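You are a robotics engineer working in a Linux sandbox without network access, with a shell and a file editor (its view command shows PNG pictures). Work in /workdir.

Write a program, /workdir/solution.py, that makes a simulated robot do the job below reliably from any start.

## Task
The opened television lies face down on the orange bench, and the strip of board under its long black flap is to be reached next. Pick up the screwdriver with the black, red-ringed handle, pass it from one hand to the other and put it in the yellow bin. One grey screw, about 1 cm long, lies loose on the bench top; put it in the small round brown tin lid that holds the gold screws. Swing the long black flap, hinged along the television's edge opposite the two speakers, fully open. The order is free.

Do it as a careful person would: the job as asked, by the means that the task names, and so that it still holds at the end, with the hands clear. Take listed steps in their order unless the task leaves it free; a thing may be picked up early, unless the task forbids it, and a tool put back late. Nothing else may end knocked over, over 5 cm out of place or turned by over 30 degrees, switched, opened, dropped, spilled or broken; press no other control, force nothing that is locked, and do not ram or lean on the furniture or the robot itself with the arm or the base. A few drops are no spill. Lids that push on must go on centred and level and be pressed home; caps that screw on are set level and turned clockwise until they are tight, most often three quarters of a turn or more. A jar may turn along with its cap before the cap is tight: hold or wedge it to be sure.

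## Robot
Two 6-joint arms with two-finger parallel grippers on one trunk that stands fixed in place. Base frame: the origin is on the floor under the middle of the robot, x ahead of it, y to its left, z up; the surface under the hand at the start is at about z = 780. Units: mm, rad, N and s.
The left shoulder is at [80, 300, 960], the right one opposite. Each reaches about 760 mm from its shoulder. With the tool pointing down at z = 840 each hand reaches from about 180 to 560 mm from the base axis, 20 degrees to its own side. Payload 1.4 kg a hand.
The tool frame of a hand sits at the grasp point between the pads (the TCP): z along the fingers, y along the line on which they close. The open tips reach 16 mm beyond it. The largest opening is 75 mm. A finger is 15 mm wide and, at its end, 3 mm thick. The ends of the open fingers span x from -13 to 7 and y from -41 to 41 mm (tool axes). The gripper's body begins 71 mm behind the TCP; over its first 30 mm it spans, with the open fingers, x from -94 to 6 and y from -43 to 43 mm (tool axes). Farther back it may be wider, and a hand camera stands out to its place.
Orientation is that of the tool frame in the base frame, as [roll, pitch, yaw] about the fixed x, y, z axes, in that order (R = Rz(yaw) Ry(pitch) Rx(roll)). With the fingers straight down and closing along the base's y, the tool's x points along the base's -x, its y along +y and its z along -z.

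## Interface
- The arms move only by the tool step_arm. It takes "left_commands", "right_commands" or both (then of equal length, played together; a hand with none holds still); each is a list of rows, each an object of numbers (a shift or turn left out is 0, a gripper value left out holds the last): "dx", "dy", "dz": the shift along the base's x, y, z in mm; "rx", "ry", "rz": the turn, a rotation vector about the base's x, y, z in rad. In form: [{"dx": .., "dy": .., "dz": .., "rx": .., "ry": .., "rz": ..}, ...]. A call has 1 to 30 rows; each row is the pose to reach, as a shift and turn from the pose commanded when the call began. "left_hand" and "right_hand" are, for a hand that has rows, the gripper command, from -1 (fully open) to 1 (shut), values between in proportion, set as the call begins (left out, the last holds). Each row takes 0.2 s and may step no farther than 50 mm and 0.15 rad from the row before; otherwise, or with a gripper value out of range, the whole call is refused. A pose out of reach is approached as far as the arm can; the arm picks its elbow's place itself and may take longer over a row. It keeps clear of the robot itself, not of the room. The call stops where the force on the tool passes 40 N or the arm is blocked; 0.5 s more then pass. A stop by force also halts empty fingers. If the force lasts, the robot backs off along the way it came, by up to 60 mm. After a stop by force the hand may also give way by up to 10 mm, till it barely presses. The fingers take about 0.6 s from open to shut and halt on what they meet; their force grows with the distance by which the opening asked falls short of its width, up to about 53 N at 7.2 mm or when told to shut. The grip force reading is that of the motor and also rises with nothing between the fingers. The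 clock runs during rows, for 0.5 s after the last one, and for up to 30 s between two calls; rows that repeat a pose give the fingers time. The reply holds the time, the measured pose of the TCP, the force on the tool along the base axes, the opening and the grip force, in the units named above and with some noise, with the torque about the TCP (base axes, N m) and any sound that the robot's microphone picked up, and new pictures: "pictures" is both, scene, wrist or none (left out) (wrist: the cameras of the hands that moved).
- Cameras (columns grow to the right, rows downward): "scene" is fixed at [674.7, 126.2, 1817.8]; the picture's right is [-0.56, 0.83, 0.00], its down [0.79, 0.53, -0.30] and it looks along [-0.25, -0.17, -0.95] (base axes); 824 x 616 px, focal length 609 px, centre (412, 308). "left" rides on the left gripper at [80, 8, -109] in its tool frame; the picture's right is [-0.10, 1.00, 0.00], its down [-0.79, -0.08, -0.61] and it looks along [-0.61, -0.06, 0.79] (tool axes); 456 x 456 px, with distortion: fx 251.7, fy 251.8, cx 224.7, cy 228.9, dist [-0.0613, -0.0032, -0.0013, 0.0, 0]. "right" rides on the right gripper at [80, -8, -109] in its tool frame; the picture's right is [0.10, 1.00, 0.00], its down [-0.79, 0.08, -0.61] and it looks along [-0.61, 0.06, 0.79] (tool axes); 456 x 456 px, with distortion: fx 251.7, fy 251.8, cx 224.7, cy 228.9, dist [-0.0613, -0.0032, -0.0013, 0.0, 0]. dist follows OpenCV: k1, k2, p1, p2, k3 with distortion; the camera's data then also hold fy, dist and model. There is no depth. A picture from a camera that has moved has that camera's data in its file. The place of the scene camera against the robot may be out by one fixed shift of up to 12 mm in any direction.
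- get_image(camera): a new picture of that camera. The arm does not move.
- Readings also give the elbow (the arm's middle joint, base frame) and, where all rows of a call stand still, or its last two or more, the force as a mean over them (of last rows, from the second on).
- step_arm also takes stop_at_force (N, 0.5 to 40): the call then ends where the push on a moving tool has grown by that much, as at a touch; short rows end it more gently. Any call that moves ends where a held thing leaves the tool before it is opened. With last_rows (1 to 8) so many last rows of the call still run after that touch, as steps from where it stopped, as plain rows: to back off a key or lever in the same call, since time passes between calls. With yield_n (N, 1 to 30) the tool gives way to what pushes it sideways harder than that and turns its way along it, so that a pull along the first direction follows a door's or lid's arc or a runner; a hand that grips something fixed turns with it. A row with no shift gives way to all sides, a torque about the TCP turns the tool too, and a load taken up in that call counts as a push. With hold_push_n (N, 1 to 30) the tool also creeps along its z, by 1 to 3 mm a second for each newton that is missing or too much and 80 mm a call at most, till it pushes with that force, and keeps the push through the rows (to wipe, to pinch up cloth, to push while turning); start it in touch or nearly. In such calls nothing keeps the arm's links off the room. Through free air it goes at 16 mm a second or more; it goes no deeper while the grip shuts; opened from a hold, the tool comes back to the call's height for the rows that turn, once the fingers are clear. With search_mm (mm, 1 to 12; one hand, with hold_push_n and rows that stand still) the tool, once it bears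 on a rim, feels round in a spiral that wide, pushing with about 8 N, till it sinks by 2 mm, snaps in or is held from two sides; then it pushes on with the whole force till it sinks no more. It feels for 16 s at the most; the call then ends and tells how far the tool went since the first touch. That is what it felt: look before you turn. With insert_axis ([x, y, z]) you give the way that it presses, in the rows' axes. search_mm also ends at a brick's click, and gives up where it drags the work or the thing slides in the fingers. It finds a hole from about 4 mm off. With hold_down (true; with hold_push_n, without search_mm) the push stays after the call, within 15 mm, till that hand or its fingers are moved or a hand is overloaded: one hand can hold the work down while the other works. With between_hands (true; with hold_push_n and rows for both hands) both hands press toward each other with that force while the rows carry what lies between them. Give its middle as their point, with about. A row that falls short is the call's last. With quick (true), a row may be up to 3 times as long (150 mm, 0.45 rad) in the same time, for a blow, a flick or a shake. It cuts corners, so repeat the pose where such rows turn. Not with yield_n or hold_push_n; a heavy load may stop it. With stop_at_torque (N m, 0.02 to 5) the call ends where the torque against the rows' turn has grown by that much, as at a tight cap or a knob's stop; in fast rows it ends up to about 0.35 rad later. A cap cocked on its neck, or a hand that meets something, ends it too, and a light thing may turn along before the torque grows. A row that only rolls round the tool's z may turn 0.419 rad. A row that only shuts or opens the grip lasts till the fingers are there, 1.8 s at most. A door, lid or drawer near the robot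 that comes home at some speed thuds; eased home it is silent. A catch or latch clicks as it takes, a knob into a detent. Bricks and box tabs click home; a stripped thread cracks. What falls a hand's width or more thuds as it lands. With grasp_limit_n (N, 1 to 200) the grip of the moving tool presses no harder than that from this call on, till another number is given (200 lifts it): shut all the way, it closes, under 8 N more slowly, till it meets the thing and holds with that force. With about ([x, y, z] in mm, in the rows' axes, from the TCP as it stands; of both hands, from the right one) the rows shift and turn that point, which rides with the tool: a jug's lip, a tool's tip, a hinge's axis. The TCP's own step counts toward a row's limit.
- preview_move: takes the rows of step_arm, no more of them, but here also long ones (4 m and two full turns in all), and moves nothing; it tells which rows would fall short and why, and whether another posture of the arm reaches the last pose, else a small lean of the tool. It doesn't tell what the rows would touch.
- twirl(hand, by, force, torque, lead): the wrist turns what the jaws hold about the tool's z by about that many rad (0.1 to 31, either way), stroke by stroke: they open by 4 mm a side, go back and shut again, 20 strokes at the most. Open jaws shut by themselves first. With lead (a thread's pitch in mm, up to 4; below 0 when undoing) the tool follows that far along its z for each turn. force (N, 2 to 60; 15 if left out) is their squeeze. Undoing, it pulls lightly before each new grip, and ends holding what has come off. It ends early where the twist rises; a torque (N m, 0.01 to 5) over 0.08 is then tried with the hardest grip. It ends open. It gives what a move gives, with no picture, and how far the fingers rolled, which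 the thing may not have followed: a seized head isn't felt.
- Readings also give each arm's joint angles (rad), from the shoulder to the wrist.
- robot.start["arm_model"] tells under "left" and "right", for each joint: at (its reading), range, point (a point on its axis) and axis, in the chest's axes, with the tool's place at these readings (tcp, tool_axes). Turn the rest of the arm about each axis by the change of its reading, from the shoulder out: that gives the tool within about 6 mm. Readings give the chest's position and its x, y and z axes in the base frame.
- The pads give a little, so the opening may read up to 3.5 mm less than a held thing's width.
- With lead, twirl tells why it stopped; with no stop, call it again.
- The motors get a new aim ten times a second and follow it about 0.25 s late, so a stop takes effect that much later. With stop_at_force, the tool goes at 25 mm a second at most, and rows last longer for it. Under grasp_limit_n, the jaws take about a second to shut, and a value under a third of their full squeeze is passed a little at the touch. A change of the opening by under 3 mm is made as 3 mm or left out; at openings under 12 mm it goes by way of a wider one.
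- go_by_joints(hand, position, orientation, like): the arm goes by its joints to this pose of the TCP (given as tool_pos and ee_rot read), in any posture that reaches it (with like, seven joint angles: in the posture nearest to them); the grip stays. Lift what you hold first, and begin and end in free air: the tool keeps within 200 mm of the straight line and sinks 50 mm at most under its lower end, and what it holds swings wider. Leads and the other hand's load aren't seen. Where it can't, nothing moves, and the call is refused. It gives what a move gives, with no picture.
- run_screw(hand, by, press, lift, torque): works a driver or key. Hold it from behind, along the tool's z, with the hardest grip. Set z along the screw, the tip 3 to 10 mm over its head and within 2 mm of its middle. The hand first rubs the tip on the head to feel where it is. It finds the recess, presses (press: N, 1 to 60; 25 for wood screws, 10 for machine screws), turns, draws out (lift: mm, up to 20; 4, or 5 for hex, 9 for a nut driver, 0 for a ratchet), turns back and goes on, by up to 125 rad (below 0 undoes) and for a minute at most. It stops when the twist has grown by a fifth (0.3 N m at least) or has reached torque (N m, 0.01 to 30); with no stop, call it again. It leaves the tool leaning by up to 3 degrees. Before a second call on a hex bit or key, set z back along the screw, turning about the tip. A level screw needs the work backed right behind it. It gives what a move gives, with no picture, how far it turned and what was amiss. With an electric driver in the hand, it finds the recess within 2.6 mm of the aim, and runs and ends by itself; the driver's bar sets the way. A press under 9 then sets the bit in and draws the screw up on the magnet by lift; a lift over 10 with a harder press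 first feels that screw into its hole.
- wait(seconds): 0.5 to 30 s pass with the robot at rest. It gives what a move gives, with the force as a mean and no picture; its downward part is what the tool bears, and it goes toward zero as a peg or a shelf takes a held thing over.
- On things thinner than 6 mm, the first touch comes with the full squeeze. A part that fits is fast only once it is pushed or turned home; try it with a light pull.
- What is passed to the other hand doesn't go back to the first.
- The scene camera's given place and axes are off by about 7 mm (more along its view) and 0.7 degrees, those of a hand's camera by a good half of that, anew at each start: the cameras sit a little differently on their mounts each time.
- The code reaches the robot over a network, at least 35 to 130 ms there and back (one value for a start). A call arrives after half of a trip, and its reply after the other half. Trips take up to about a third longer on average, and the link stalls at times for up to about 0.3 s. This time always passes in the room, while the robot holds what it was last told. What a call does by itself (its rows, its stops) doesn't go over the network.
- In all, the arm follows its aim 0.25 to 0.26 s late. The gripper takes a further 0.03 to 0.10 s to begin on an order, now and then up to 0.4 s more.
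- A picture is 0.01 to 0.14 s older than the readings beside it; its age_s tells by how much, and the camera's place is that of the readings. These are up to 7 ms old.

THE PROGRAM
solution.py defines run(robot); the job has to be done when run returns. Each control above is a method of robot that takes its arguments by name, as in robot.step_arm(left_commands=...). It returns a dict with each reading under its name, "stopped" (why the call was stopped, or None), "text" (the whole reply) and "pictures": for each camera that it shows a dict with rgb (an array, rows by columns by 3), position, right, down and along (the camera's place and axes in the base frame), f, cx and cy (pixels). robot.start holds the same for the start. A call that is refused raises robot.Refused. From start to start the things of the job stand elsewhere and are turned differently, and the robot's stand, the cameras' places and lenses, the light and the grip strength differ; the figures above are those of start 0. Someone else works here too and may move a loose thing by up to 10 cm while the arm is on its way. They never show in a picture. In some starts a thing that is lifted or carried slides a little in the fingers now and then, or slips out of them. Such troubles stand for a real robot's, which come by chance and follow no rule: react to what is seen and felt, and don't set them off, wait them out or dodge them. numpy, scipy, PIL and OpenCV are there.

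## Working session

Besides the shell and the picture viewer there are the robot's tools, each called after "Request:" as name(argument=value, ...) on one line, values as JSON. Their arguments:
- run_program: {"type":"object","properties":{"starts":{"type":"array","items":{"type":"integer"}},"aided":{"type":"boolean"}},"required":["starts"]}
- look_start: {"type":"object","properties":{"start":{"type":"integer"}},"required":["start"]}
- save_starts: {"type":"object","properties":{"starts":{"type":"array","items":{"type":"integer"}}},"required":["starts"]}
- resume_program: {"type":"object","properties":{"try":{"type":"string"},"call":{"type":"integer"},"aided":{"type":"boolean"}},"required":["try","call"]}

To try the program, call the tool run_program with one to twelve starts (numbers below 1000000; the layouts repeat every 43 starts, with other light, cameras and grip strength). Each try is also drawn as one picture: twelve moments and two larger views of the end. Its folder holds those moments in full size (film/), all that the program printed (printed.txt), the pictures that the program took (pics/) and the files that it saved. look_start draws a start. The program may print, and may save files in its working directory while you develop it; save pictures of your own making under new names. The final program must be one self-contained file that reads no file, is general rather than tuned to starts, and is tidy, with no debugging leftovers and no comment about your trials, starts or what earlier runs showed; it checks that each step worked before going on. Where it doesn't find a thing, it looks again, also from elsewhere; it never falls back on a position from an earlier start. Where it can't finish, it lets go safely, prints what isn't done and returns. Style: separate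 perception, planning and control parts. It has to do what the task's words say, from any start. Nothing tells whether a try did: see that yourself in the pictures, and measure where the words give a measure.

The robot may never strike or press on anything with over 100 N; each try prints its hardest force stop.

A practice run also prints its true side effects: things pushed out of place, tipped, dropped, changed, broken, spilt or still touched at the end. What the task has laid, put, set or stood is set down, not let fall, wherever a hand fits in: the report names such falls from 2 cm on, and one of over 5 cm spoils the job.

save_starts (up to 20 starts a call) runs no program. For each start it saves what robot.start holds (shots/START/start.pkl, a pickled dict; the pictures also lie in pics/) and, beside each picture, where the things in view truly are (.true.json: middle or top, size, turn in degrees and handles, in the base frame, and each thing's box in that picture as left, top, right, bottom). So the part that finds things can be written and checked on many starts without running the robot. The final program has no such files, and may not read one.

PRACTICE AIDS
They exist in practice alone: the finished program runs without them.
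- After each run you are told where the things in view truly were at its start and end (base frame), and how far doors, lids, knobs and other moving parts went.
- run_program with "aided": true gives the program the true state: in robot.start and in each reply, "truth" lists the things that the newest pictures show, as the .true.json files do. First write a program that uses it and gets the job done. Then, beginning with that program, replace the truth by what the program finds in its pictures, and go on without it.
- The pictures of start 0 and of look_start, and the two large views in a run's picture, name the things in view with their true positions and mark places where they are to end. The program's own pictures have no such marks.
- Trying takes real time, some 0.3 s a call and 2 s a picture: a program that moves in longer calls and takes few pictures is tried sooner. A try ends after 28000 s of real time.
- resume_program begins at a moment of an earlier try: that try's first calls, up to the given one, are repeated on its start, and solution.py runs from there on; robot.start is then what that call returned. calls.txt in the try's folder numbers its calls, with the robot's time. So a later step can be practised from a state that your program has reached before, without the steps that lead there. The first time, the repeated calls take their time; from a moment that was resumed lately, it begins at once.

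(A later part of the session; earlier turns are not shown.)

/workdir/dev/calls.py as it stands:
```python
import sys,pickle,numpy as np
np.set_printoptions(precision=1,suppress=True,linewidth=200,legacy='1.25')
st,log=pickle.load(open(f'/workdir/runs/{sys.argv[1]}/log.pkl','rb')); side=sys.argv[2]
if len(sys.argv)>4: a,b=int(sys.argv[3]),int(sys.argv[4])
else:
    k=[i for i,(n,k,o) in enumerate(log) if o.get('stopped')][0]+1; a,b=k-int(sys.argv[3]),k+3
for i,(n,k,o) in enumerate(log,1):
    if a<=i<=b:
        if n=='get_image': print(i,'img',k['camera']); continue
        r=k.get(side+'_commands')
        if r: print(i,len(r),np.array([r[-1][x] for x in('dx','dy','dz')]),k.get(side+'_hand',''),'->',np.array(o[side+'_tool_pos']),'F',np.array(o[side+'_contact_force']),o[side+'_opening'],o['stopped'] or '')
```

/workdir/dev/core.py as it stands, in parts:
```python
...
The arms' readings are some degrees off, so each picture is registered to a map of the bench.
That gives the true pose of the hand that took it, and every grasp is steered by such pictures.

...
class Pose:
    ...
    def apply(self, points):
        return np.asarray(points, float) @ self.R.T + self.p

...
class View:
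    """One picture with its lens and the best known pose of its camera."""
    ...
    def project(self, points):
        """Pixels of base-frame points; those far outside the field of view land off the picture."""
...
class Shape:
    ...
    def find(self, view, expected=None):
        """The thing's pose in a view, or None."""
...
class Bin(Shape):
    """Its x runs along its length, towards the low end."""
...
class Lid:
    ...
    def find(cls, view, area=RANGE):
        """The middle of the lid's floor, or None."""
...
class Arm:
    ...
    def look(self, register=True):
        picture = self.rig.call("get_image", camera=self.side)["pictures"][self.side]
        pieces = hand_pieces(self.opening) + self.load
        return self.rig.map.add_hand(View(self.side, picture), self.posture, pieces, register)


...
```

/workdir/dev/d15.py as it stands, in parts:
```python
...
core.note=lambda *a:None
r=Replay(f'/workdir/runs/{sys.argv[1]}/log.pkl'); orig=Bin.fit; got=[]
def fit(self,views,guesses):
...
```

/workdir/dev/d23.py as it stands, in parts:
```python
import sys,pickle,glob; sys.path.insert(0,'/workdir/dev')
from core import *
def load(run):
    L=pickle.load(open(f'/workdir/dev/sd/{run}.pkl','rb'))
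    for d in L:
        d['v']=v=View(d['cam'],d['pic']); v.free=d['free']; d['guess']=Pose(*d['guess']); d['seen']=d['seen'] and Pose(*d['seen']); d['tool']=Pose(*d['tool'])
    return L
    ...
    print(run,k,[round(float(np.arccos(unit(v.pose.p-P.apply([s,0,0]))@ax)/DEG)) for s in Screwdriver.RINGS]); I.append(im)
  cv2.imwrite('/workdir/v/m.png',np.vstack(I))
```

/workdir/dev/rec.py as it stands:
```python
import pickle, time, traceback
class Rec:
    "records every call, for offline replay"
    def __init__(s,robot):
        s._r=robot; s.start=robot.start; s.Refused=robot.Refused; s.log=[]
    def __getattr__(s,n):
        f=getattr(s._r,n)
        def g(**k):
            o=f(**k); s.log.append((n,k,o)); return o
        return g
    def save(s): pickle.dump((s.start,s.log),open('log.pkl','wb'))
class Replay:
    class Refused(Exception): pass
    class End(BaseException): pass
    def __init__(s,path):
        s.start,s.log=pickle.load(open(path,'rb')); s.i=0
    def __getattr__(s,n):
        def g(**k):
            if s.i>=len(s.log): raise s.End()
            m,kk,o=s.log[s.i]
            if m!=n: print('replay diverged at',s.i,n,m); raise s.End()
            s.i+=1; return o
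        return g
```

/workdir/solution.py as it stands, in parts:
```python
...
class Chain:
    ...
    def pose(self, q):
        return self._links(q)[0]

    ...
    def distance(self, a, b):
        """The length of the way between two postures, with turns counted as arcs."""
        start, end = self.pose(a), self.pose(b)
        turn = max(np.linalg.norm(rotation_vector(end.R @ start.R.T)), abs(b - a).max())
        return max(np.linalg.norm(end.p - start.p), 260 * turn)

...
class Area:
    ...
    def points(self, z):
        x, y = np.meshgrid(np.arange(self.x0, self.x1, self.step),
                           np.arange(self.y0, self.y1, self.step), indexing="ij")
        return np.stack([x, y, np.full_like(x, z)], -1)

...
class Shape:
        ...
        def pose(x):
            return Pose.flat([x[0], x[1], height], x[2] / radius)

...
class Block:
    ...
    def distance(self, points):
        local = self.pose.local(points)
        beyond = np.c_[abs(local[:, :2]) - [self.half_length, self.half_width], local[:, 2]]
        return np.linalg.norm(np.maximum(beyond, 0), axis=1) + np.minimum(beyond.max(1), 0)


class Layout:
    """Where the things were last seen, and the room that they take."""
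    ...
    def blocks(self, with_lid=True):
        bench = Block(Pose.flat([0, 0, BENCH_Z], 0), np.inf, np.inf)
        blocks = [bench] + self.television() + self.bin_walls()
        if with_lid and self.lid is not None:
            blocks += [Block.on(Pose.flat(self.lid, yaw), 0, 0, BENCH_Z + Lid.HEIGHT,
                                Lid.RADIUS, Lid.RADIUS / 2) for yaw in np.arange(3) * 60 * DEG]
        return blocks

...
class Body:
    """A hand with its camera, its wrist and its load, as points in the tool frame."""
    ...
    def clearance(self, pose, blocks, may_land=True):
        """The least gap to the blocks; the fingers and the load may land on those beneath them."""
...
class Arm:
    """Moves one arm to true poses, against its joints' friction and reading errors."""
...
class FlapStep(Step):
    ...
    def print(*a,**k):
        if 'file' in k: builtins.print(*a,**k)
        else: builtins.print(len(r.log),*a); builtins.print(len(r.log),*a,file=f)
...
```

```bash
cd /workdir && grep "layout\| flap " runs/021_start62/notes.txt runs/021_start63/notes.txt | cut -c1-220; echo; grep "grey\|lid \|held back\| at " runs/021_start56/notes.txt | cut -c1-100; grep -n "stopped" runs/021_start56/calls.txt | head -3 | cut -c1-200;  python3 dev/calls.py 021_start56 left 4 | cut -c1-150; echo; grep "layout\|specks\|bin\|grasp\|release" runs/021_start61/notes.txt | cut -c1-150; echo;  grep "layout\|bin\|grasp\|release\|set down\|lies\|inspect" runs/021_start71/notes.txt | cut -c1-150
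```

```text
runs/021_start62/notes.txt:24 layout [651.4 278.8 804. ] [ 505.8 -337.6  780. ] [ 561.1 -159.4  781. ] [ 0.5 -0.1  0.2  0.9 -0.1  1.4] [-0.8  0.3  0.2  2.5 -0.2  2.8]
runs/021_start62/notes.txt:118 flap [651.4 278.8 804. ] [650.8 286.4 804. ] -> [646.9 299.3 804. ] 5.085392473257282 0.44500023 0.46874985
runs/021_start62/notes.txt:165 flap seen 183 4.7533937
runs/021_start63/notes.txt:23 layout [654.1 310.2 804. ] [ 495.5 -405.3  780. ] [ 553.6 -201.3  781. ] [-0.7 -0.1  0.2 -0.2 -3.2 -1.8] [-1.5  0.2  0.2  1.1 -2.8 -1.4]
runs/021_start63/notes.txt:135 flap [654.1 310.2 804. ] [653.8 312.4 804. ] -> [650.5 311.7 804. ] 5.07797789729451 0.49847436 0.5104166
runs/021_start63/notes.txt:181 flap seen 175 0.0

55     held back [0.8 0.9 1.4 0.4 0.8 0.  0.1]
62 lid [ 457.4 -175.1  781. ] 0.6641808 4.4
64 lid [ 457.4 -175.1  781. ] 0.63994527 4.4
69 at [-0.6  0.3 -0.2]
73 grey in lid 0.175
76 grey in lid 0.135
78 grey in lid 0.232
80 grey in lid 0.275
93   at [ 1.3 -0.3  1.1]
130     held back [1.6 0.2 1.5 0.9 0.7 0.3 0.4 0.1 0.1]
153     held back [ 1.8  1.1  1.3  0.9  0.6  1.2  1.   0.  -0.3]
89 img left
90 6 [ -3.4   0.9 -38.3]  -> [476.2  51.5 828.2] F [-0.6 -0.9  2. ] 33.7 
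91 2 [ 6.4 -4.1  2.6]  -> [479.9  50.1 826.8] F [-6.2  3.8  0.5] 33.7 
92 2 [-4.2  2.   1.9]  -> [478.1  50.5 824.7] F [ 2.8 -1.8  1.2] 33.7 
93 2 [ -2.7   1.7 -13.4]  -> [479.   50.4 822.1] F [ 1.8 -1.1  0.6] 33.7 stopped in row 2 (left hand): the force on the tool passed its limit at 40 N 
94 4 [0. 0. 0.] 1.0 -> [478.5  50.4 822. ] F [ 1.9 -1.1  1.1] 17.5 
95 6 [ 2.5 -1.6 39.9]  -> [476.7  52.  848.1] F [ 1.3  0.  -2.5] 17.5 
96 img left

23 layout [663.5 200.1 804. ] [ 431.1 -458.5  780. ] [ 489.9 -293.9  781. ] [ 1.7 -0.3  0.2 -2.   0.7  3.9] [-0.2  0.4 -0.2  1.1  3.  -1.2]
40 specks [ 424. -132.  786.] s0.054 v6 b1.00 0.060; [ 636. -200.  788.] s0.022 v3 b0.58 0.009; [ 401. -189.  780.] s0.033 v4 b1.00 0.003; [ 358. -122
49 specks [ 424. -132.  787.] s0.055 v6 b1.00 0.061; [ 637. -199.  788.] s0.024 v6 b0.64 0.013; [ 658. -190.  782.] s0.035 v3 b0.88 0.009; [ 585. -509
49 grasp [ 424.1 -132.   780. ] [ 0.  0. -1.] 174.80534016826024 17.216069251197002
68 release [ 489.9 -293.9  789. ] [ 0.  0. -1.] -179.14042788584638 808.0
70 Trouble: the bin has been moved
71 release [ 489.9 -293.9  789. ] [ 0.  0. -1.] -179.14042788584638 808.0
89 sd [498.4   6.4 808.5] -152.12345530814886 grasp [486.1  -0.6 803.3] [ 0.3  0.1 -0.9] -150.30652237518746
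122 release [ 429.8 -459.3  785.7] [-0.1 -0.4 -0.9] 82.91724035752422 9.49589710120366
127 bin [ 430.4 -460.1  780. ] 82.44590614926716 [ 431.5 -459.4  780. ] -98.19317877416529 0.4245495 0.5692973
127 release [ 431.6 -457.8  785.7] [-0.1 -0.4 -0.9] 82.13440148913743 10.161175799166484

23 layout [653.4 262.4 804. ] [ 442.7 -323.9  780. ] [ 554.2 -287.6  781. ] [ 0.5 -0.1  0.   0.8  0.2 -0.3] [-0.  -0.   0.1  2.4  2.6  3. ]
50 grasp [ 401.1 -118.   780. ] [ 0.  0. -1.] -151.91110617088992 27.516212616309197
68 release [ 551.1 -284.5  791.2] [ 0.1  0.3 -0.9] -103.18040189580738 868.0
88 sd [487.3  67.8 808.5] -151.3191021393086 grasp [474.2  60.6 802.1] [ 0.2  0.1 -1. ] -151.3191021393086
102   inspect 17.2 [-15.5   0.   13. ] (array([-16.5,  -0.4,  11.9]), array([56.5,  1.3, -9.5]), (array([1, 2, 3]), array([0.4, 0.3, 0.4]), 2.8))
105   inspect 17.2 [-16.5  -0.4  11.9] (array([-16.1,  -1.9,  11.1]), array([56.4,  2.1, -9.6]), (array([1, 2, 3]), array([1.2, 0.5, 0.1]), 2.5))
119   inspect 14.3 [-65.4   0.   34.7] (array([-64.2,   0.8,  33.3]), array([ 52.5,  -0.2, -22.9]), (array([0, 1, 2, 3]), array([0.3, 0.3, 0.6, 0.2]),
120 release [ 439.1 -319.6  785.6] [-0.  -0.4 -0.9] 89.55477022989109 10.1797681049287
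123   inspect 14.3 [-64.2   0.8  33.3] (array([-62.1,   3.5,  35.8]), array([ 51.3,  -2.1, -25.4]), (array([1, 2, 3]), array([0.3, 1.1, 0.6]), 7.2))
125 bin [ 439.6 -320.9  780. ] -90.25078184482948 [ 437.2 -336.8  780. ] -91.39331702703183 0.6717371 0.69784063
125 release [ 436.1 -336.7  785.9] [-0.  -0.4 -0.9] 86.51581747483769 9.964309719969311
127   inspect 14.3 [-62.1   3.5  35.8] (array([-62.2,   4.4,  36. ]), array([ 51.3,  -2.7, -25.4]), (array([1, 2, 3]), array([0.2, 1. , 0.5]), 1.4))
129 bin [ 437.2 -336.8  780. ] -91.39331702703183 [ 437.5 -336.5  780. ] -91.27860835404564 0.57682526 0.5613057
129 release [ 436.1 -336.2  785.9] [-0.  -0.4 -0.9] 86.03702380431243 9.703207511931708
138 set down [4.1 1.1 1. ] [ 440.2 -399.8  796.5]
141 lies [ 68.3  -4.2   9.5 -60.5   3.2   9.5]
```

```bash
cd /workdir && cat > dev/d25.py <<'E'
import sys,pickle,cv2,numpy as np
sys.path.insert(0,'/workdir/dev')
from core import *
st,log=pickle.load(open(f'/workdir/runs/{sys.argv[1]}/log.pkl','rb')); c=np.array(list(map(float,sys.argv[2:4]))+[820]); I=[]
for i,(n,k,o) in enumerate(log,1):
    if n=='get_image' and k['camera']=='scene':
        v=View('scene',o['pictures']['scene']); x,y=np.int32(v.project(c)); im=cv2.resize(cv2.copyMakeBorder(v.rgb[...,::-1].copy(),90,90,90,90,0)[y:y+180,x:x+180],None,fx=1.4,fy=1.4,interpolation=cv2.INTER_CUBIC)
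        P=Bin().find(v)
        if not I: P0=P
        cv2.polylines(im,[cv2.convexHull(np.int32((v.project(P0.apply(Bin.corners))-[x-90,y-90]+.5)*1.4))],True,(255,0,0),1)
        cv2.putText(im,f'{i} {P and P.p[:2].round()}',(3,14),0,.5,(255,255,255)); I.append(im)
while len(I)%5: I.append(I[0]*0)
cv2.imwrite('/workdir/v/m.png',np.vstack([np.hstack(I[i:i+5]) for i in range(0,len(I),5)]))
E
python3 dev/d25.py 021_start71 450 -320 && echo ok
```

```text
ok
```

View /workdir/v/m.png

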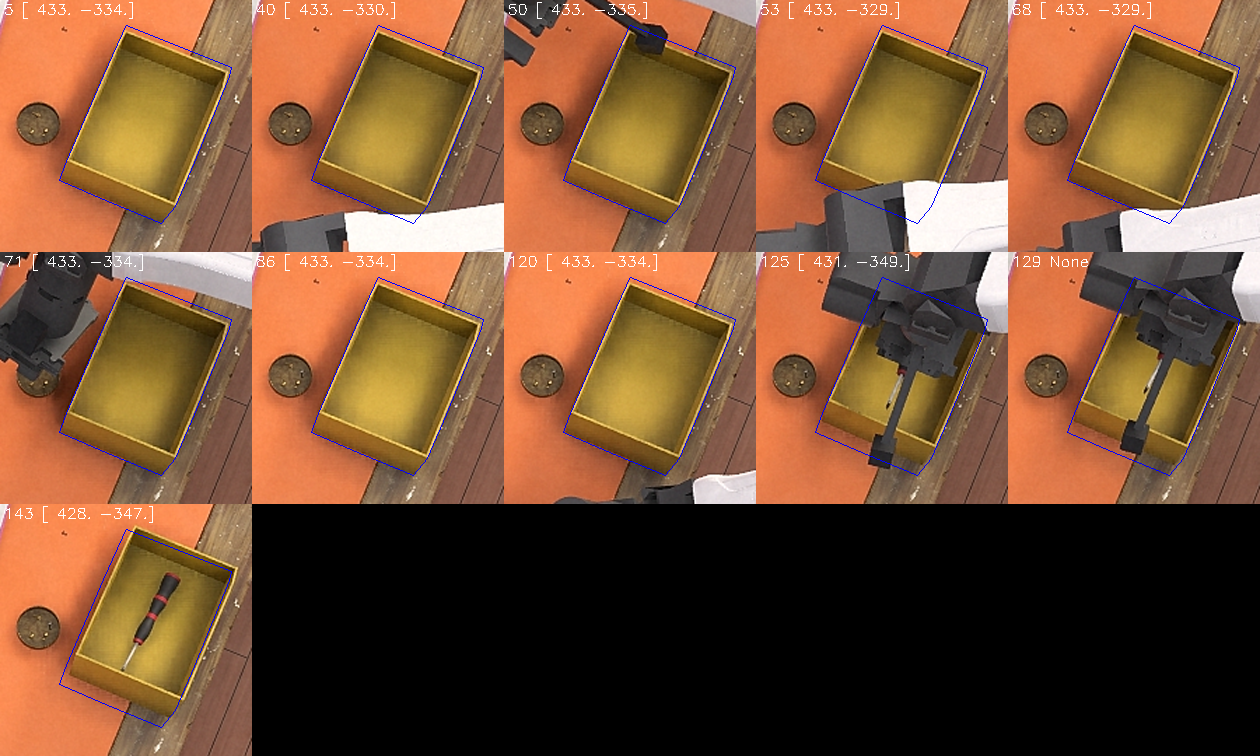

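```bash
cd /workdir/dev && cat > d26.py <<'E'
"replays a run; least clearance of hand+load on every long move, against bin walls and television"
import sys,pickle,types; sys.path.insert(0,'/workdir/dev')
from rec import Replay
import numpy as np
np.set_printoptions(precision=0,suppress=True,linewidth=200,legacy='1.25')
for run in sys.argv[1:]:
    src=open(f'/workdir/runs/{run}/solution.py').read().split("\nimport sys; sys.path")[0]
    m=types.ModuleType('old'); sys.modules['old']=m; exec(src,m.__dict__); m.note=lambda *a:None; m.print=lambda *a,**k:None
    r=Replay(f'/workdir/runs/{run}/log.pkl'); L=[]; i0=m.Layout.__init__; f0=m.Arm._follow
    def init(s): i0(s); L.append(s)
    m.Layout.__init__=init
    def follow(s,corners,speed,learn):
        lay=L[0]
        if speed>100 and lay.bin is not None:
            b=m.Body(s.opening,s.load); e=s.error; P=[s.chain.pose(q+e) for q in corners]
            g=[b.clearance(p,lay.blocks(),False) for p in P]; k=int(np.argmin(g))
            if g[k]<19:
                pts=P[k].apply(b.points); j=np.min([bl.distance(pts)-b.doubt for bl in lay.blocks()],0).argmin()
                print(run,r.i+1,s.side,f'gap {g[k]:.0f} at {k}/{len(g)-1} tip',P[k].tip,'part',b.points[j])
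        return f0(s,corners,speed,learn)
    m.Arm._follow=follow
    try: m.run(r)
    except r.End: pass
E
(python3 d26.py 021_start71 021_start45 & python3 d26.py 021_start56 021_start58; wait)
```

```text
021_start56 60 right gap 16 at 2/4 tip [ 486. -151.  805.] part [ 6. -5. 16.]
021_start56 116 right gap 15 at 11/15 tip [ 465. -226.  878.] part [-61.  -9.  44.]
021_start58 61 right gap 17 at 6/7 tip [ 546. -252.  808.] part [ 6.  5. 16.]
021_start58 111 right gap 17 at 15/18 tip [ 447. -372.  877.] part [ 6. -7. 16.]
021_start71 70 right gap 11 at 7/10 tip [ 506. -235.  868.] part [ 6. -2. 16.]
021_start71 122 right gap -0 at 9/15 tip [ 442. -176.  876.] part [-60.  -9.  42.]
021_start45 61 right gap 17 at 6/7 tip [ 523. -232.  807.] part [ 6. -5. 16.]
021_start45 112 right gap 12 at 13/19 tip [ 471. -271.  876.] part [-59.  -8.  45.]
```

```bash
cd /workdir; ls; wc -l src/*.py; cat dev/build.sh; cat dev/x3.py; cat dev/rec.py
```

```text
__pycache__
dev
pics
runs
shots
solution.py
src
start0
v
  207 src/a_geometry.py
  489 src/b_camera.py
  414 src/c_things.py
  254 src/d_planning.py
  226 src/e_control.py
  583 src/f_job.py
 2173 total
#!/bin/bash
# usage: build.sh [extra files appended after src]
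cd /workdir; cat src/*.py > dev/core.py; cat dev/core.py "$@" > solution.py; python3 -m py_compile solution.py


import sys; sys.path.insert(0,'/workdir/dev')
from rec import Rec
np.set_printoptions(precision=1,suppress=True,linewidth=200,legacy='1.25')
work=run
def run(robot):
    global note
    r=Rec(robot); f=open('notes.txt','w')
    def note(*a): print(len(r.log),*a,file=f,flush=True)
    import builtins
    global print
    def print(*a,**k):
        if 'file' in k: builtins.print(*a,**k)
        else: builtins.print(len(r.log),*a); builtins.print(len(r.log),*a,file=f)
    try: work(r)
    finally:
        r.save(); f.close()
import pickle, time, traceback
class Rec:
    "records every call, for offline replay"
    def __init__(s,robot):
        s._r=robot; s.start=robot.start; s.Refused=robot.Refused; s.log=[]
    def __getattr__(s,n):
        f=getattr(s._r,n)
        def g(**k):
            o=f(**k); s.log.append((n,k,o)); return o
        return g
    def save(s): pickle.dump((s.start,s.log),open('log.pkl','wb'))
class Replay:
    class Refused(Exception): pass
    class End(BaseException): pass
        s.start,s.log=pickle.load(open(path,'rb')); s.i=0
    def __getattr__(s,n):
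        def g(**k):
            if s.i>=len(s.log): raise s.End()
            m,kk,o=s.log[s.i]
            if m!=n: print('replay diverged at',s.i,n,m); raise s.End()
            s.i+=1; return o
        return g
```

```bash
cd /workdir; cat src/a_geometry.py src/b_camera.py
```

```text
"""Television bench job for a two-armed robot.

The grey screw goes into the tin lid, the screwdriver goes from the left hand to the right and
into the yellow bin, and the television's flap is swung open.

The arms' readings are some degrees off, so each picture is registered to a map of the bench.
That gives the true pose of the hand that took it, and every grasp is steered by such pictures.

Parts: geometry, perception, planning, control, job. Units: mm, rad, N.
"""
from copy import copy
from dataclasses import dataclass, field, replace
from itertools import combinations, permutations, product

import cv2
import numpy as np
from scipy import ndimage, optimize, sparse
from scipy.spatial import cKDTree
from scipy.spatial.transform import Rotation

# =================================================================================================
# Geometry
# =================================================================================================

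DEG = np.pi / 180
X_AXIS, Y_AXIS, UP = np.eye(3)
BENCH_Z = 780.0
SAFE_Z = BENCH_Z + 105                  # fingertips this high pass over everything
LADEN_Z = SAFE_Z + 30                   # the same with a screwdriver in the hand
FULL_OPENING = 75.0
TIP = np.array([0.0, 0.0, 16.0])        # middle of the fingers' ends, in the tool frame
TIP_HALF_WIDTH = 6.5


def unit(vector):
    return np.asarray(vector, float) / np.linalg.norm(vector)


def rotation(vector):
    return cv2.Rodrigues(np.asarray(vector, float))[0]


def rotation_vector(matrix):
    return cv2.Rodrigues(matrix)[0].ravel()


def heading(yaw):
    return np.array([np.cos(yaw), np.sin(yaw), 0.0])


def yaw_of(vector):
    return float(np.arctan2(vector[1], vector[0]))


def wrapped(angle):
    return (angle + np.pi) % (2 * np.pi) - np.pi


def grid(*axes):
    """All combinations of the given coordinates, one point a row."""
    return np.stack(np.meshgrid(*axes, indexing="ij"), -1).reshape(-1, len(axes)).astype(float)


def hand_axes(yaw, lean=0.0, tilt=0.0):
    """Tool axes of a hand that points down, with its camera on the side away from `yaw`.

    The fingers lean towards `yaw` by `lean` and to the left of it by `tilt`.
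    """
    return (rotation(UP * yaw) @ rotation(X_AXIS * tilt) @ rotation(-Y_AXIS * lean)
            @ np.diag([-1.0, 1.0, -1.0]))


@dataclass(frozen=True)
class Pose:
    p: np.ndarray
    R: np.ndarray

    @staticmethod
    def flat(position, yaw):
        return Pose(np.array(position, float), rotation(UP * yaw))

    @staticmethod
    def of_tip(tip, axes):
        """The tool pose that has the fingers' ends at `tip`."""
        return Pose(tip - axes @ TIP, axes)

    def __matmul__(self, other):
        return Pose(self.apply(other.p), self.R @ other.R)

    def apply(self, points):
        return np.asarray(points, float) @ self.R.T + self.p

    def local(self, points):
        return (np.asarray(points, float) - self.p) @ self.R

    def inverse(self):
        return Pose(-self.p @ self.R, self.R.T)

    def shifted(self, shift):
        return Pose(self.p + shift, self.R)

    def at_height(self, z):
        """The same pose with the fingers' ends at this height."""
        return self.shifted((z - self.tip[2]) * UP)

    def towards(self, other, share):
        turn = rotation_vector(other.R @ self.R.T)
        return Pose(self.p + share * (other.p - self.p), rotation(share * turn) @ self.R)

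    @property
    def tip(self):
        return self.apply(TIP)

    @property
    def yaw(self):
        return yaw_of(self.R[:, 0])


class Chain:
    """Kinematics of one arm."""

    JOINTS = [0, 1, 3, 4, 5, 6]
    LIMIT_MARGIN = 0.05
    LEAST_ELBOW_BEND = 0.45
    TURN_WEIGHT = 200.0

    def __init__(self, start, side):
        model = start["arm_model"][side]
        chest = Pose(np.array(start["chest position"]), np.array(start["chest axes"]).T)
        self.home = np.array(model["at"])[self.JOINTS]
        low, high = np.array(model["range"])[self.JOINTS].T
        self.low, self.high = low + self.LIMIT_MARGIN, high - self.LIMIT_MARGIN
        self.low[2] = self.LEAST_ELBOW_BEND
        self.points = chest.apply(np.array(model["point"])[self.JOINTS])
        self.axes = np.array([unit(chest.R @ a) for a in np.array(model["axis"])[self.JOINTS]])
        axes = Rotation.from_matrix(chest.R @ np.array(model["tool_axes"]).T).as_matrix()
        self.tool = Pose(chest.apply(model["tcp"]), axes)

    def _links(self, q):
        link, axes, points = Pose(np.zeros(3), np.eye(3)), [], []
        for axis, point, angle in zip(self.axes, self.points, q - self.home):
            axes.append(link.R @ axis)
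            points.append(link.apply(point))
            turn = rotation(axis * angle)
            link = link @ Pose(point - turn @ point, turn)
        return link @ self.tool, np.array(axes), np.array(points)

    def pose(self, q):
        return self._links(q)[0]

    def jacobian(self, q, point=None):
        """Shift of `point` (else of the TCP) and turn of the tool for each joint."""
        tool, axes, points = self._links(q)
        arms = (tool.p if point is None else point) - points
        return np.vstack([np.cross(axes, arms).T, axes.T])

    def distance(self, a, b):
        """The length of the way between two postures, with turns counted as arcs."""
        start, end = self.pose(a), self.pose(b)
        turn = max(np.linalg.norm(rotation_vector(end.R @ start.R.T)), abs(b - a).max())
        return max(np.linalg.norm(end.p - start.p), 260 * turn)

    def azimuth(self, point):
        """The direction in which the arm reaches out to `point`."""
        return yaw_of(np.asarray(point) - self.points[0])

    def solve(self, goal, seed=None, error=0.0):
        """Joint readings for the tool pose `goal`, or None; true angles = readings + error."""
        q = np.array(self.home if seed is None else seed)
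        weights = np.repeat([1.0, self.TURN_WEIGHT], 3)
        for _ in range(40):
            tool = self.pose(q + error)
            miss = weights * np.r_[goal.p - tool.p, rotation_vector(goal.R @ tool.R.T)]
            if np.linalg.norm(miss) < 0.02:
                return q
            J = weights[:, None] * self.jacobian(q + error)
            step = np.linalg.solve(J.T @ J + 20 * np.eye(6), J.T @ miss)
            step *= min(1.0, 0.4 / np.abs(step).max())
            q, before = np.clip(q + step, self.low, self.high), q
            if np.abs(q - before).max() < 1e-5:
                break
        return None

    def slack(self, q):
        """How far the tightest joint is from its limit."""
        return float(np.minimum(q - self.low, self.high - q).min())


# Sections of a finger from its end to its root: tool z, least and greatest tool x, thickness.
FINGER_END = [[16, -6, 6.5, 2.4], [-13, -28, 4.9, 9.4]]
FINGER_SECTIONS = [[16, -6.5, 6.5, 2.5], [-13, -35, 5.5, 9.5], [-31, -55, 6.5, 17],
                   [-43, -75, 6.5, 25], [-49, -98, 6.5, 26], [-66, -98, 6.5, 27]]


def finger_piece(sections, side, opening):
    return np.vstack([grid([back, front], side * (opening / 2 + np.array([0, thickness])), [z])
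                      for z, back, front, thickness in sections])


def hand_pieces(opening):
    """Corners of the convex pieces of a hand, in the tool frame: fingers, body, motor."""
    pieces = [finger_piece(pair, side, opening)
              for side in (-1, 1) for pair in zip(FINGER_SECTIONS, FINGER_SECTIONS[1:])]
    half_span = opening / 2 + 27
    return pieces + [grid([-98, 6], [-half_span, half_span], [-70, -58]),
                     grid([-96, 6], [-46, 46], [-88, -66]),
                     grid([-96, -14], [-30, 30], [-140, -88])]


# =================================================================================================
# Perception: cameras and the map
# =================================================================================================

@dataclass(frozen=True)
class Area:
    """A raster over the base frame's x (rows) and y (columns)."""
    x0: float
    x1: float
    y0: float
    y1: float
    step: float

    @staticmethod
    def around(point, reach, step):
        return Area(point[0] - reach, point[0] + reach, point[1] - reach, point[1] + reach, step)

    def points(self, z):
        x, y = np.meshgrid(np.arange(self.x0, self.x1, self.step),
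                           np.arange(self.y0, self.y1, self.step), indexing="ij")
        return np.stack([x, y, np.full_like(x, z)], -1)

    def holds(self, points):
        x, y = points[..., 0], points[..., 1]
        return (x > self.x0) & (x < self.x1) & (y > self.y0) & (y < self.y1)

    def point(self, row, column, z):
        return np.stack(np.broadcast_arrays(self.x0 + row * self.step,
                                            self.y0 + column * self.step, z), -1).astype(float)


WORKSPACE = Area(230, 830, -660, 640, 1.0)


class View:
    """One picture with its lens and the best known pose of its camera."""

    def __init__(self, camera, picture):
        self.camera = camera
        self.rgb = np.ascontiguousarray(picture["rgb"], dtype=np.uint8)
        axes = np.array([picture["right"], picture["down"], picture["along"]]).T
        self.pose = Pose(np.array(picture["position"], float),
                         Rotation.from_matrix(axes).as_matrix())
        self.focal = np.array([picture["f"], picture.get("fy", picture["f"])], float)
        self.centre = np.array([picture["cx"], picture["cy"]], float)
        self.distortion = np.array(picture.get("dist", np.zeros(5)), float)
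        self.free = np.ones(self.rgb.shape[:2], np.uint8)       # 0 where the own hand is seen
        self.colours = Colours(self.rgb)
        yellow = cv2.morphologyEx(np.uint8(self.colours.yellow > 0.5), cv2.MORPH_OPEN, disc(2))
        self.yellow_patches = cv2.dilate(yellow, disc(2))

    def from_tool(self):
        """This hand camera's view with the tool frame in place of the base frame."""
        view = copy(self)
        view.pose = self.tool.inverse() @ self.pose
        return view

    def project(self, points):
        """Pixels of base-frame points; those far outside the field of view land off the picture."""
        local = self.pose.local(points)
        depth = np.maximum(local[..., 2], 1e-3)
        x, y = local[..., 0] / depth, local[..., 1] / depth
        k1, k2, p1, p2, k3 = self.distortion
        r2 = np.minimum(x * x + y * y, 2.5)
        gain = 1 + r2 * (k1 + r2 * (k2 + r2 * k3))
        bent = np.stack([x * gain + 2 * p1 * x * y + p2 * (r2 + 2 * x * x),
                         y * gain + 2 * p2 * x * y + p1 * (r2 + 2 * y * y)], -1)
        return np.clip(bent * self.focal + self.centre, -1e4, 1e4)

    def slopes(self, pixels):
        """x/z and y/z, in the camera's axes, of the rays through these pixels."""
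        lens = np.array([[self.focal[0], 0, self.centre[0]], [0, self.focal[1], self.centre[1]],
                         [0, 0, 1]])
        pixels = np.asarray(pixels, float).reshape(-1, 1, 2)
        return cv2.undistortPoints(pixels, lens, self.distortion).reshape(-1, 2)

    def rays(self, pixels):
        slopes = self.slopes(pixels)
        return np.c_[slopes, np.ones(len(slopes))] @ self.pose.R.T

    def on_plane(self, pixels, z):
        rays = self.rays(pixels)
        return self.pose.p + rays * ((z - self.pose.p[2]) / rays[:, 2])[:, None]

    def sample(self, image, points, outside=0.0):
        """Values of `image`, which lies over this picture, at a 2-D array of base-frame points."""
        pixels = self.project(points).astype(np.float32)
        return cv2.remap(image, pixels, None, cv2.INTER_LINEAR, borderValue=(outside,) * 4)

    def pixel_size(self, points):
        return np.linalg.norm(np.asarray(points) - self.pose.p, axis=-1) / self.focal[0]

    def outline(self, pieces, margin=0):
        """Mask of the pixels that convex pieces (corners in the base frame) cover."""
        mask = np.zeros(self.rgb.shape[:2], np.uint8)
        for corners in pieces:
            a, b = np.triu_indices(len(corners), 1)
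            between = [corners[a] + share * (corners[b] - corners[a]) for share in (0.33, 0.67)]
            points = np.vstack([corners] + between)
            points = points[self.pose.local(points)[:, 2] > 10]
            if len(points) > 2:
                cv2.fillConvexPoly(mask, cv2.convexHull(self.project(points).astype(np.int32)), 1)
        return cv2.dilate(mask, disc(margin)) if margin else mask


def disc(radius):
    return cv2.getStructuringElement(cv2.MORPH_ELLIPSE, (2 * int(radius) + 1,) * 2)


def blurred(image, sigma):
    return cv2.GaussianBlur(image, (0, 0), sigma)


def ramp(value, low, high):
    return np.clip((value - low) / (high - low), 0, 1)


def band(value, low, high, soft):
    return ramp(value, low - soft, low + soft) * ramp(-value, -high - soft, -high + soft)


class Colours:
    """For each pixel of a picture, how alike it is (0 to 1) to the colours of the scene."""

    def __init__(self, rgb):
        self.rgb = blurred(rgb.astype(np.float32) / 255, 0.7)
        hue, self.saturation, self.value = cv2.split(cv2.cvtColor(self.rgb, cv2.COLOR_RGB2HSV))
        self.hue = (hue + 180) % 360 - 180
        self.light = max(float(np.percentile(self.value, 90)), 0.3)

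    @property
    def orange(self):
        return band(self.hue, 9, 28, 2) * ramp(self.saturation, 0.5, 0.6)

    @property
    def wood(self):
        return band(self.hue, 15, 50, 3) * band(self.saturation, 0.17, 0.57, 0.03)

    @property
    def bench(self):
        """Paint or wood, in light or shade."""
        return band(self.hue, 3, 60, 3) * ramp(self.saturation, 0.08, 0.16)

    @property
    def yellow(self):
        return band(self.hue, 26, 65, 3) * ramp(self.saturation * self.hue / 60, 0.26, 0.36)

    @property
    def teal(self):
        return ramp(abs(self.hue), 150, 165) * ramp(self.saturation, 0.35, 0.55)

    @property
    def red(self):
        red, green, blue = cv2.split(self.rgb / self.light)
        return ramp(red - green - 2.5 * np.maximum(green - blue, 0), 0.04, 0.3)


class Outline:
    """Measures how well the outline of a convex body lies on an edge in a picture."""

    SAMPLES = 96

    def __init__(self, view, likeness, free, width):
        self.view, self.width = view, width
        self.image = blurred(np.dstack([likeness, free]).astype(np.float32), 0.7 * width)

    def steps(self, corners):
        """Along the outline: the rise of the likeness on the way in, and whether that is seen."""
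        hull = cv2.convexHull(self.view.project(corners).astype(np.float32))[:, 0]
        sides = np.roll(hull, -1, 0) - hull
        lengths = np.linalg.norm(sides, axis=1) + 1e-6
        ends = np.cumsum(lengths)
        stations = (np.arange(self.SAMPLES) + 0.5) / self.SAMPLES * ends[-1]
        k = np.searchsorted(ends, stations)
        along = sides[k] / lengths[k, None]
        points = hull[k] + along * (stations - ends[k] + lengths[k])[:, None]
        inward = along[:, ::-1] * [-self.width, self.width]
< truncated lines 387-389 >
... 0.6, 1)

    def contrast(self, corners):
        rise, seen = self.steps(corners)
        return float(np.mean(rise * seen))


def climb(score, start, stride):
    """The arguments at the peak of `score` next to `start`, and the peak's height."""
    simplex = np.vstack([start, start + stride * np.eye(len(start))])
    best = optimize.minimize(lambda x: -score(x), start, method="Nelder-Mead",
                             options=dict(initial_simplex=simplex, xatol=stride / 25, fatol=1))
    return best.x, -best.fun


def measure_mount(views, mount):
    """The camera's pose in the tool frame, from the open fingers' dark ends in its pictures."""
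    lens = copy(views[0])
    darkness = np.max([view.rgb.max(2) for view in views], 0) / -100
    tips = [finger_piece(FINGER_END, side, FULL_OPENING) for side in (-1, 1)]

    def changed(change):
        return Pose(mount.p + change[:3], mount.R @ rotation(UP * change[3] / 40))

    def score(change):
        lens.pose = changed(change)
        return sum(map(outline.contrast, tips)) - 1e-4 * change @ change

    change = np.zeros(4)
    for width in (6, 3, 1.5):
        outline = Outline(lens, darkness, np.ones_like(darkness), width)
        change, _ = climb(score, change, width / 2)
    return changed(change)


def bench_front(view):
    """A point on the bench's front edge: a bare strip of wood lies before the orange paint."""
    area, strip_width = Area(200, 560, -600, -40, 2.0), 72
    share = view.sample(view.colours.orange, area.points(BENCH_Z)).mean(1)
    row = ndimage.gaussian_filter1d(share, 3, order=1).argmax()
    return area.point(row, 150, BENCH_Z) - strip_width * X_AXIS


@dataclass(frozen=True)
class Posture:
    """An arm's joint readings, and the history that decides where in its play each joint is."""
    q: np.ndarray
    flank: np.ndarray = field(default_factory=lambda: np.zeros(6))
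    travel: np.ndarray = field(default_factory=lambda: np.zeros(6))

    def moved_to(self, q):
        change = q - self.q
        return Posture(q, np.clip(self.flank + change / 0.005, -1, 1), self.travel + abs(change))


class Features:
    """Key points of a view, found in the picture as it looks from straight above."""

    HEIGHT = BENCH_Z + 5
    HAND_RANGE = 430

    def __init__(self, view):
        area = WORKSPACE
        if view.camera != "scene":
            x, y = view.pose.p[:2]
            reach = self.HAND_RANGE
            area = Area(max(area.x0, x - reach), min(area.x1, x + reach),
                        max(area.y0, y - reach), min(area.y1, y + reach), 0.8)
        plane = area.points(self.HEIGHT)
        usable = view.sample(view.free & ~view.yellow_patches, plane)
        if view.camera != "scene":
            usable[np.linalg.norm(plane - view.pose.p, axis=-1) > self.HAND_RANGE] = 0
        left, top, width, height = cv2.boundingRect(usable)
        self.places, self.descriptors = np.zeros((0, 3)), np.zeros((0, 128), np.float32)
        if min(width, height) > 30:
            window = np.s_[top:top + height, left:left + width]
            grey = view.sample(cv2.cvtColor(view.rgb, cv2.COLOR_RGB2GRAY), plane[window])
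            mask = cv2.erode(usable[window], disc(6), borderValue=0)
            keys, found = cv2.SIFT_create(2500, contrastThreshold=0.012).detectAndCompute(grey, mask)
            if keys:
                columns, rows = np.array([key.pt for key in keys]).T - 0.25
                self.places = area.point(rows + top, columns + left, self.HEIGHT)
                self.descriptors = np.sqrt(found / found.sum(1, keepdims=True))
        self.landmarks = np.full(len(self.places), -1)
        self.slopes, self.on_bench = np.zeros((0, 2)), np.zeros(0, bool)
        if len(self.places):
            self.slopes = view.slopes(view.project(self.places))
            share = blurred(view.colours.orange + view.colours.wood, 7)
            self.on_bench = view.sample(share, self.places[None])[0] > 0.8

    def matches(self, other, gate, front):
        """Index pairs of alike points, behind x = `front`, on one of up to two common planes."""
        if min(len(self.places), len(other.places)) < 12:
            return np.zeros((0, 2), int)
        mine, theirs = self.places[:, :2], other.places[:, :2]
        likeness = self.descriptors @ other.descriptors.T
        for axis in (0, 1):
            likeness[abs(mine[:, None, axis] - theirs[None, :, axis]) > gate] = 0
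        likeness[:, theirs[:, 0] < front] = 0
        i, j = np.arange(len(mine)), likeness.argmax(1)
        pairs = np.c_[i, j][(likeness.argmax(0)[j] == i) & (likeness[i, j] > 0.88)]
        kept = [pairs[:0]]
        for _ in range(2):
            if len(pairs) < 12:
                break
            warp, inliers = cv2.findHomography(mine[pairs[:, 0]], theirs[pairs[:, 1]],
                                               cv2.RANSAC, 2.5)
            if warp is None or inliers.sum() < 12:
                break
            inliers = inliers.ravel() > 0
            kept.append(pairs[inliers])
            pairs = pairs[~inliers]
        return np.vstack(kept)


class Map:
    """Landmarks and camera poses, adjusted together.

    Each view has six unknowns: the errors of its arm's joint readings, or the shift and turn of
    the scene camera. Their prior ties the views of one arm together, so that the same model also
    predicts the error for postures from which no picture was taken.
    """

    OFFSET = np.array([0.7, 0.6, 0.7, 2.5, 2.5, 3.5]) * DEG      # fixed for a run
    PLAY = np.array([0.15, 0.2, 0.2, 0.2, 0.4, 0.2]) * DEG       # follows the last motion
    DRIFT = np.array([0.12, 0.15, 0.15, 0.2, 0.3, 0.2]) * DEG    # wanders as the joint travels
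    DRIFT_TRAVEL = 0.15
    JITTER = 0.04 * DEG
    SCENE_ERROR = np.array([10, 10, 14, 0.7 * DEG, 0.7 * DEG, 0.7 * DEG])
    PIXEL_NOISE = 0.5
    PAIRS_PER_VIEW = 5
    MATCHES_PER_PAIR = 90

    def __init__(self, chains):
        self.chains = chains
        self.mounts, self.calibrated = {}, set()
        self.views = []
        self.landmarks = np.zeros((0, 3))
        self.on_bench = np.zeros(0, bool)
        self.random = np.random.default_rng(0)

    def _covariance(self, a, b):
        """For each joint, the covariance of its reading errors at two lists of postures."""
        flank_a, flank_b = (np.array([p.flank for p in ps]).T for ps in (a, b))
        travel_a, travel_b = (np.array([p.travel for p in ps]).T for ps in (a, b))
        apart = abs(travel_a[:, :, None] - travel_b[:, None])
        offset, play, drift = (s[:, None, None] ** 2 for s in (self.OFFSET, self.PLAY, self.DRIFT))
        return (offset + play * flank_a[:, :, None] * flank_b[:, None]
                + drift * np.exp(-apart / self.DRIFT_TRAVEL))

    def _information(self, views):
        postures = [view.posture for view in views]
        return np.linalg.inv(self._covariance(postures, postures)
                             + self.JITTER ** 2 * np.eye(len(views)))

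    def views_of(self, camera):
        return [view for view in self.views if view.camera == camera]

    def joint_error(self, side, posture):
        """True minus read joint angles that are to be expected in this posture."""
        views = self.views_of(side)
        if not views:
            return np.zeros(6)
        link = self._covariance([posture], [view.posture for view in views])[:, 0]
        errors = np.array([view.error for view in views]).T
        return np.einsum("jn,jnm,jm->j", link, self._information(views), errors)

    def _place(self, view):
        """Sets the view's pose from its error; returns how the pose changes with the error."""
        if view.camera == "scene":
            view.pose = Pose(view.given.p + view.error[:3], rotation(view.error[3:]) @ view.given.R)
            return np.eye(6)
        chain, q = self.chains[view.camera], view.posture.q + view.error
        view.tool = chain.pose(q)
        view.pose = view.tool @ self.mounts[view.camera]
        return chain.jacobian(q, view.pose.p)

    def add_scene(self, view):
        """The scene camera is fixed: only its first picture enters the map."""
        known = self.views_of("scene")
        if known:
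            view.pose = known[0].pose
        else:
            view.given, view.error = view.pose, np.zeros(6)
            self._front = view.pose.local(bench_front(view))
            self._register(view)
        return view

    @property
    def front(self):
        """The x of the bench's front edge."""
        return self.views_of("scene")[0].pose.apply(self._front)[0]

    def add_hand(self, view, posture, pieces, register=True):
        """Places a hand camera's picture; `pieces` are the hand and its load, in the tool frame."""
        view.posture, view.pieces = posture, pieces
        view.error = self.joint_error(view.camera, posture)
        self._place(view)
        self._mask(view)
        if register:
            self._register(view)
        return view

    def _mask(self, view):
        margin = 2 if view.camera in self.calibrated else 15
        view.free = 1 - view.outline([view.tool.apply(piece) for piece in view.pieces], margin)

    def calibrate(self, side):
        """Corrects a hand camera's mount from the pictures so far, all with the hand open."""
        self.mounts[side] = measure_mount(self.views_of(side), self.mounts[side])
        self.calibrated.add(side)
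        self.adjust()
        for view in self.views_of(side):
            self._place(view)
            self._mask(view)

    def _register(self, view):
        view.features = new = Features(view)
        gate = 35 if len(self.views_of(view.camera)) > 1 else 70
        for other in self._neighbours(view):
            old = other.features
            pairs = self.random.permutation(new.matches(old, gate, self.front + 8))
            pairs = pairs[new.landmarks[pairs[:, 0]] < 0]
            order = np.argsort(-1 * (old.landmarks[pairs[:, 1]] >= 0) - old.on_bench[pairs[:, 1]],
                               kind="stable")
            mine, theirs = pairs[order][:self.MATCHES_PER_PAIR].T
            fresh = theirs[old.landmarks[theirs] < 0]
            old.landmarks[fresh] = len(self.landmarks) + np.arange(len(fresh))
            self.landmarks = np.vstack([self.landmarks, old.places[fresh]])
            self.on_bench = np.r_[self.on_bench, old.on_bench[fresh]]
            new.landmarks[mine] = old.landmarks[theirs]
        self.views.append(view)
        self.adjust()

    def _neighbours(self, view):
        """Earlier views that show much the same, the scene camera's among them."""
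        places = view.features.places
        if not len(places):
            return []
        hands = [other for other in self.views
                 if other.camera != "scene" and len(other.features.places)]
        tree = cKDTree(places)
        shared = [np.isfinite(tree.query(other.features.places, distance_upper_bound=12)[0]).sum()
                  / (150 + np.linalg.norm(other.pose.p - view.pose.p)) for other in hands]
        best = [hands[k] for k in np.argsort(shared)[::-1][:self.PAIRS_PER_VIEW]]
        return self.views_of("scene") + best

    def adjust(self):
        """Robust Gauss-Newton over all view errors and landmarks."""
        if not len(self.landmarks):
            return
        seen = [view.features.landmarks >= 0 for view in self.views]
        owner = np.concatenate([np.full(s.sum(), k) for k, s in enumerate(seen)])
        mark = np.concatenate([v.features.landmarks[s] for v, s in zip(self.views, seen)])
        slopes = np.vstack([v.features.slopes[s] for v, s in zip(self.views, seen)])
        prior = self._prior()
        for tolerance in (30, 8, 3, 1.5, 1.5):
            self._step(owner, mark, slopes, prior, np.where(owner == len(seen) - 1, tolerance,
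                                                            min(tolerance, 3)))
        for view in self.views:
            self._place(view)
            known = view.features.landmarks >= 0
            rays = np.c_[view.features.slopes, np.ones(len(known))] @ view.pose.R.T
            reach = (Features.HEIGHT - view.pose.p[2]) / rays[:, 2]
            view.features.places = view.pose.p + rays * reach[:, None]

    def _prior(self):
        prior = np.zeros((len(self.views), 6, len(self.views), 6))
        for camera in {view.camera for view in self.views}:
            index = [k for k, view in enumerate(self.views) if view.camera == camera]
            blocks = (self.SCENE_ERROR[:, None, None] ** -2.0 if camera == "scene"
                      else self._information(self.views_of(camera)))
            for joint, block in enumerate(blocks):
                prior[:, joint, :, joint][np.ix_(index, index)] = block
        return prior.reshape(6 * len(self.views), -1)

    def _step(self, owner, mark, slopes, prior, tolerance):
        motion = np.array([self._place(view) for view in self.views])[owner]
        axes = np.array([view.pose.R for view in self.views])[owner]
        scale = np.array([view.focal[0] for view in self.views])[owner] / self.PIXEL_NOISE
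        arm = self.landmarks[mark] - np.array([view.pose.p for view in self.views])[owner]
        local = np.einsum("ni,nij->nj", arm, axes)
        depth = np.maximum(local[:, 2:], 20)
        miss = (local[:, :2] / depth - slopes) * scale[:, None]
        weight = 1 / np.sqrt(1 + (miss ** 2).sum(1) / tolerance ** 2)
        by_point = (axes[:, :, :2] - axes[:, :, 2:] * (local[:, :2] / depth)[:, None]).swapaxes(1, 2)
        by_point = by_point * (scale * weight / depth[:, 0])[:, None, None]
        by_view = np.concatenate([-by_point, np.cross(by_point, arm[:, None])], 2) @ motion
        miss = (miss * weight[:, None]).ravel()

        rows, count = np.arange(len(mark) + 1), len(self.landmarks)
        A = sparse.bsr_array((by_view, owner, rows), shape=(len(miss), len(prior))).tocsr()
        B = sparse.bsr_array((by_point, mark, rows), shape=(len(miss), 3 * count)).tocsr()
        height = self.landmarks[:, 2] - np.where(self.on_bench, BENCH_Z, BENCH_Z + 15)
        stiffness = np.where(self.on_bench, 1 / (0.3 ** 2 + height ** 2 / 4), 1 / 150 ** 2)
        blocks = np.zeros((count, 3, 3)) + 1e-6 * np.eye(3)
        np.add.at(blocks, mark, by_point.swapaxes(1, 2) @ by_point)
        blocks[:, 2, 2] += stiffness
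        pull = B.T @ miss + np.outer(stiffness * height, UP).ravel()
        inverse = sparse.bsr_array((np.linalg.inv(blocks), np.arange(count), np.arange(count + 1)))
        coupling = A.T @ B
        reduced = coupling @ inverse.tocsr()
        errors = np.concatenate([view.error for view in self.views])
        step = -np.linalg.solve((A.T @ A - reduced @ coupling.T).toarray() + prior,
                                A.T @ miss + prior @ errors - reduced @ pull)
        self.landmarks = self.landmarks - (inverse @ (pull + coupling.T @ step)).reshape(-1, 3)
        for view, change in zip(self.views, step.reshape(-1, 6)):
            view.error = view.error + change
```

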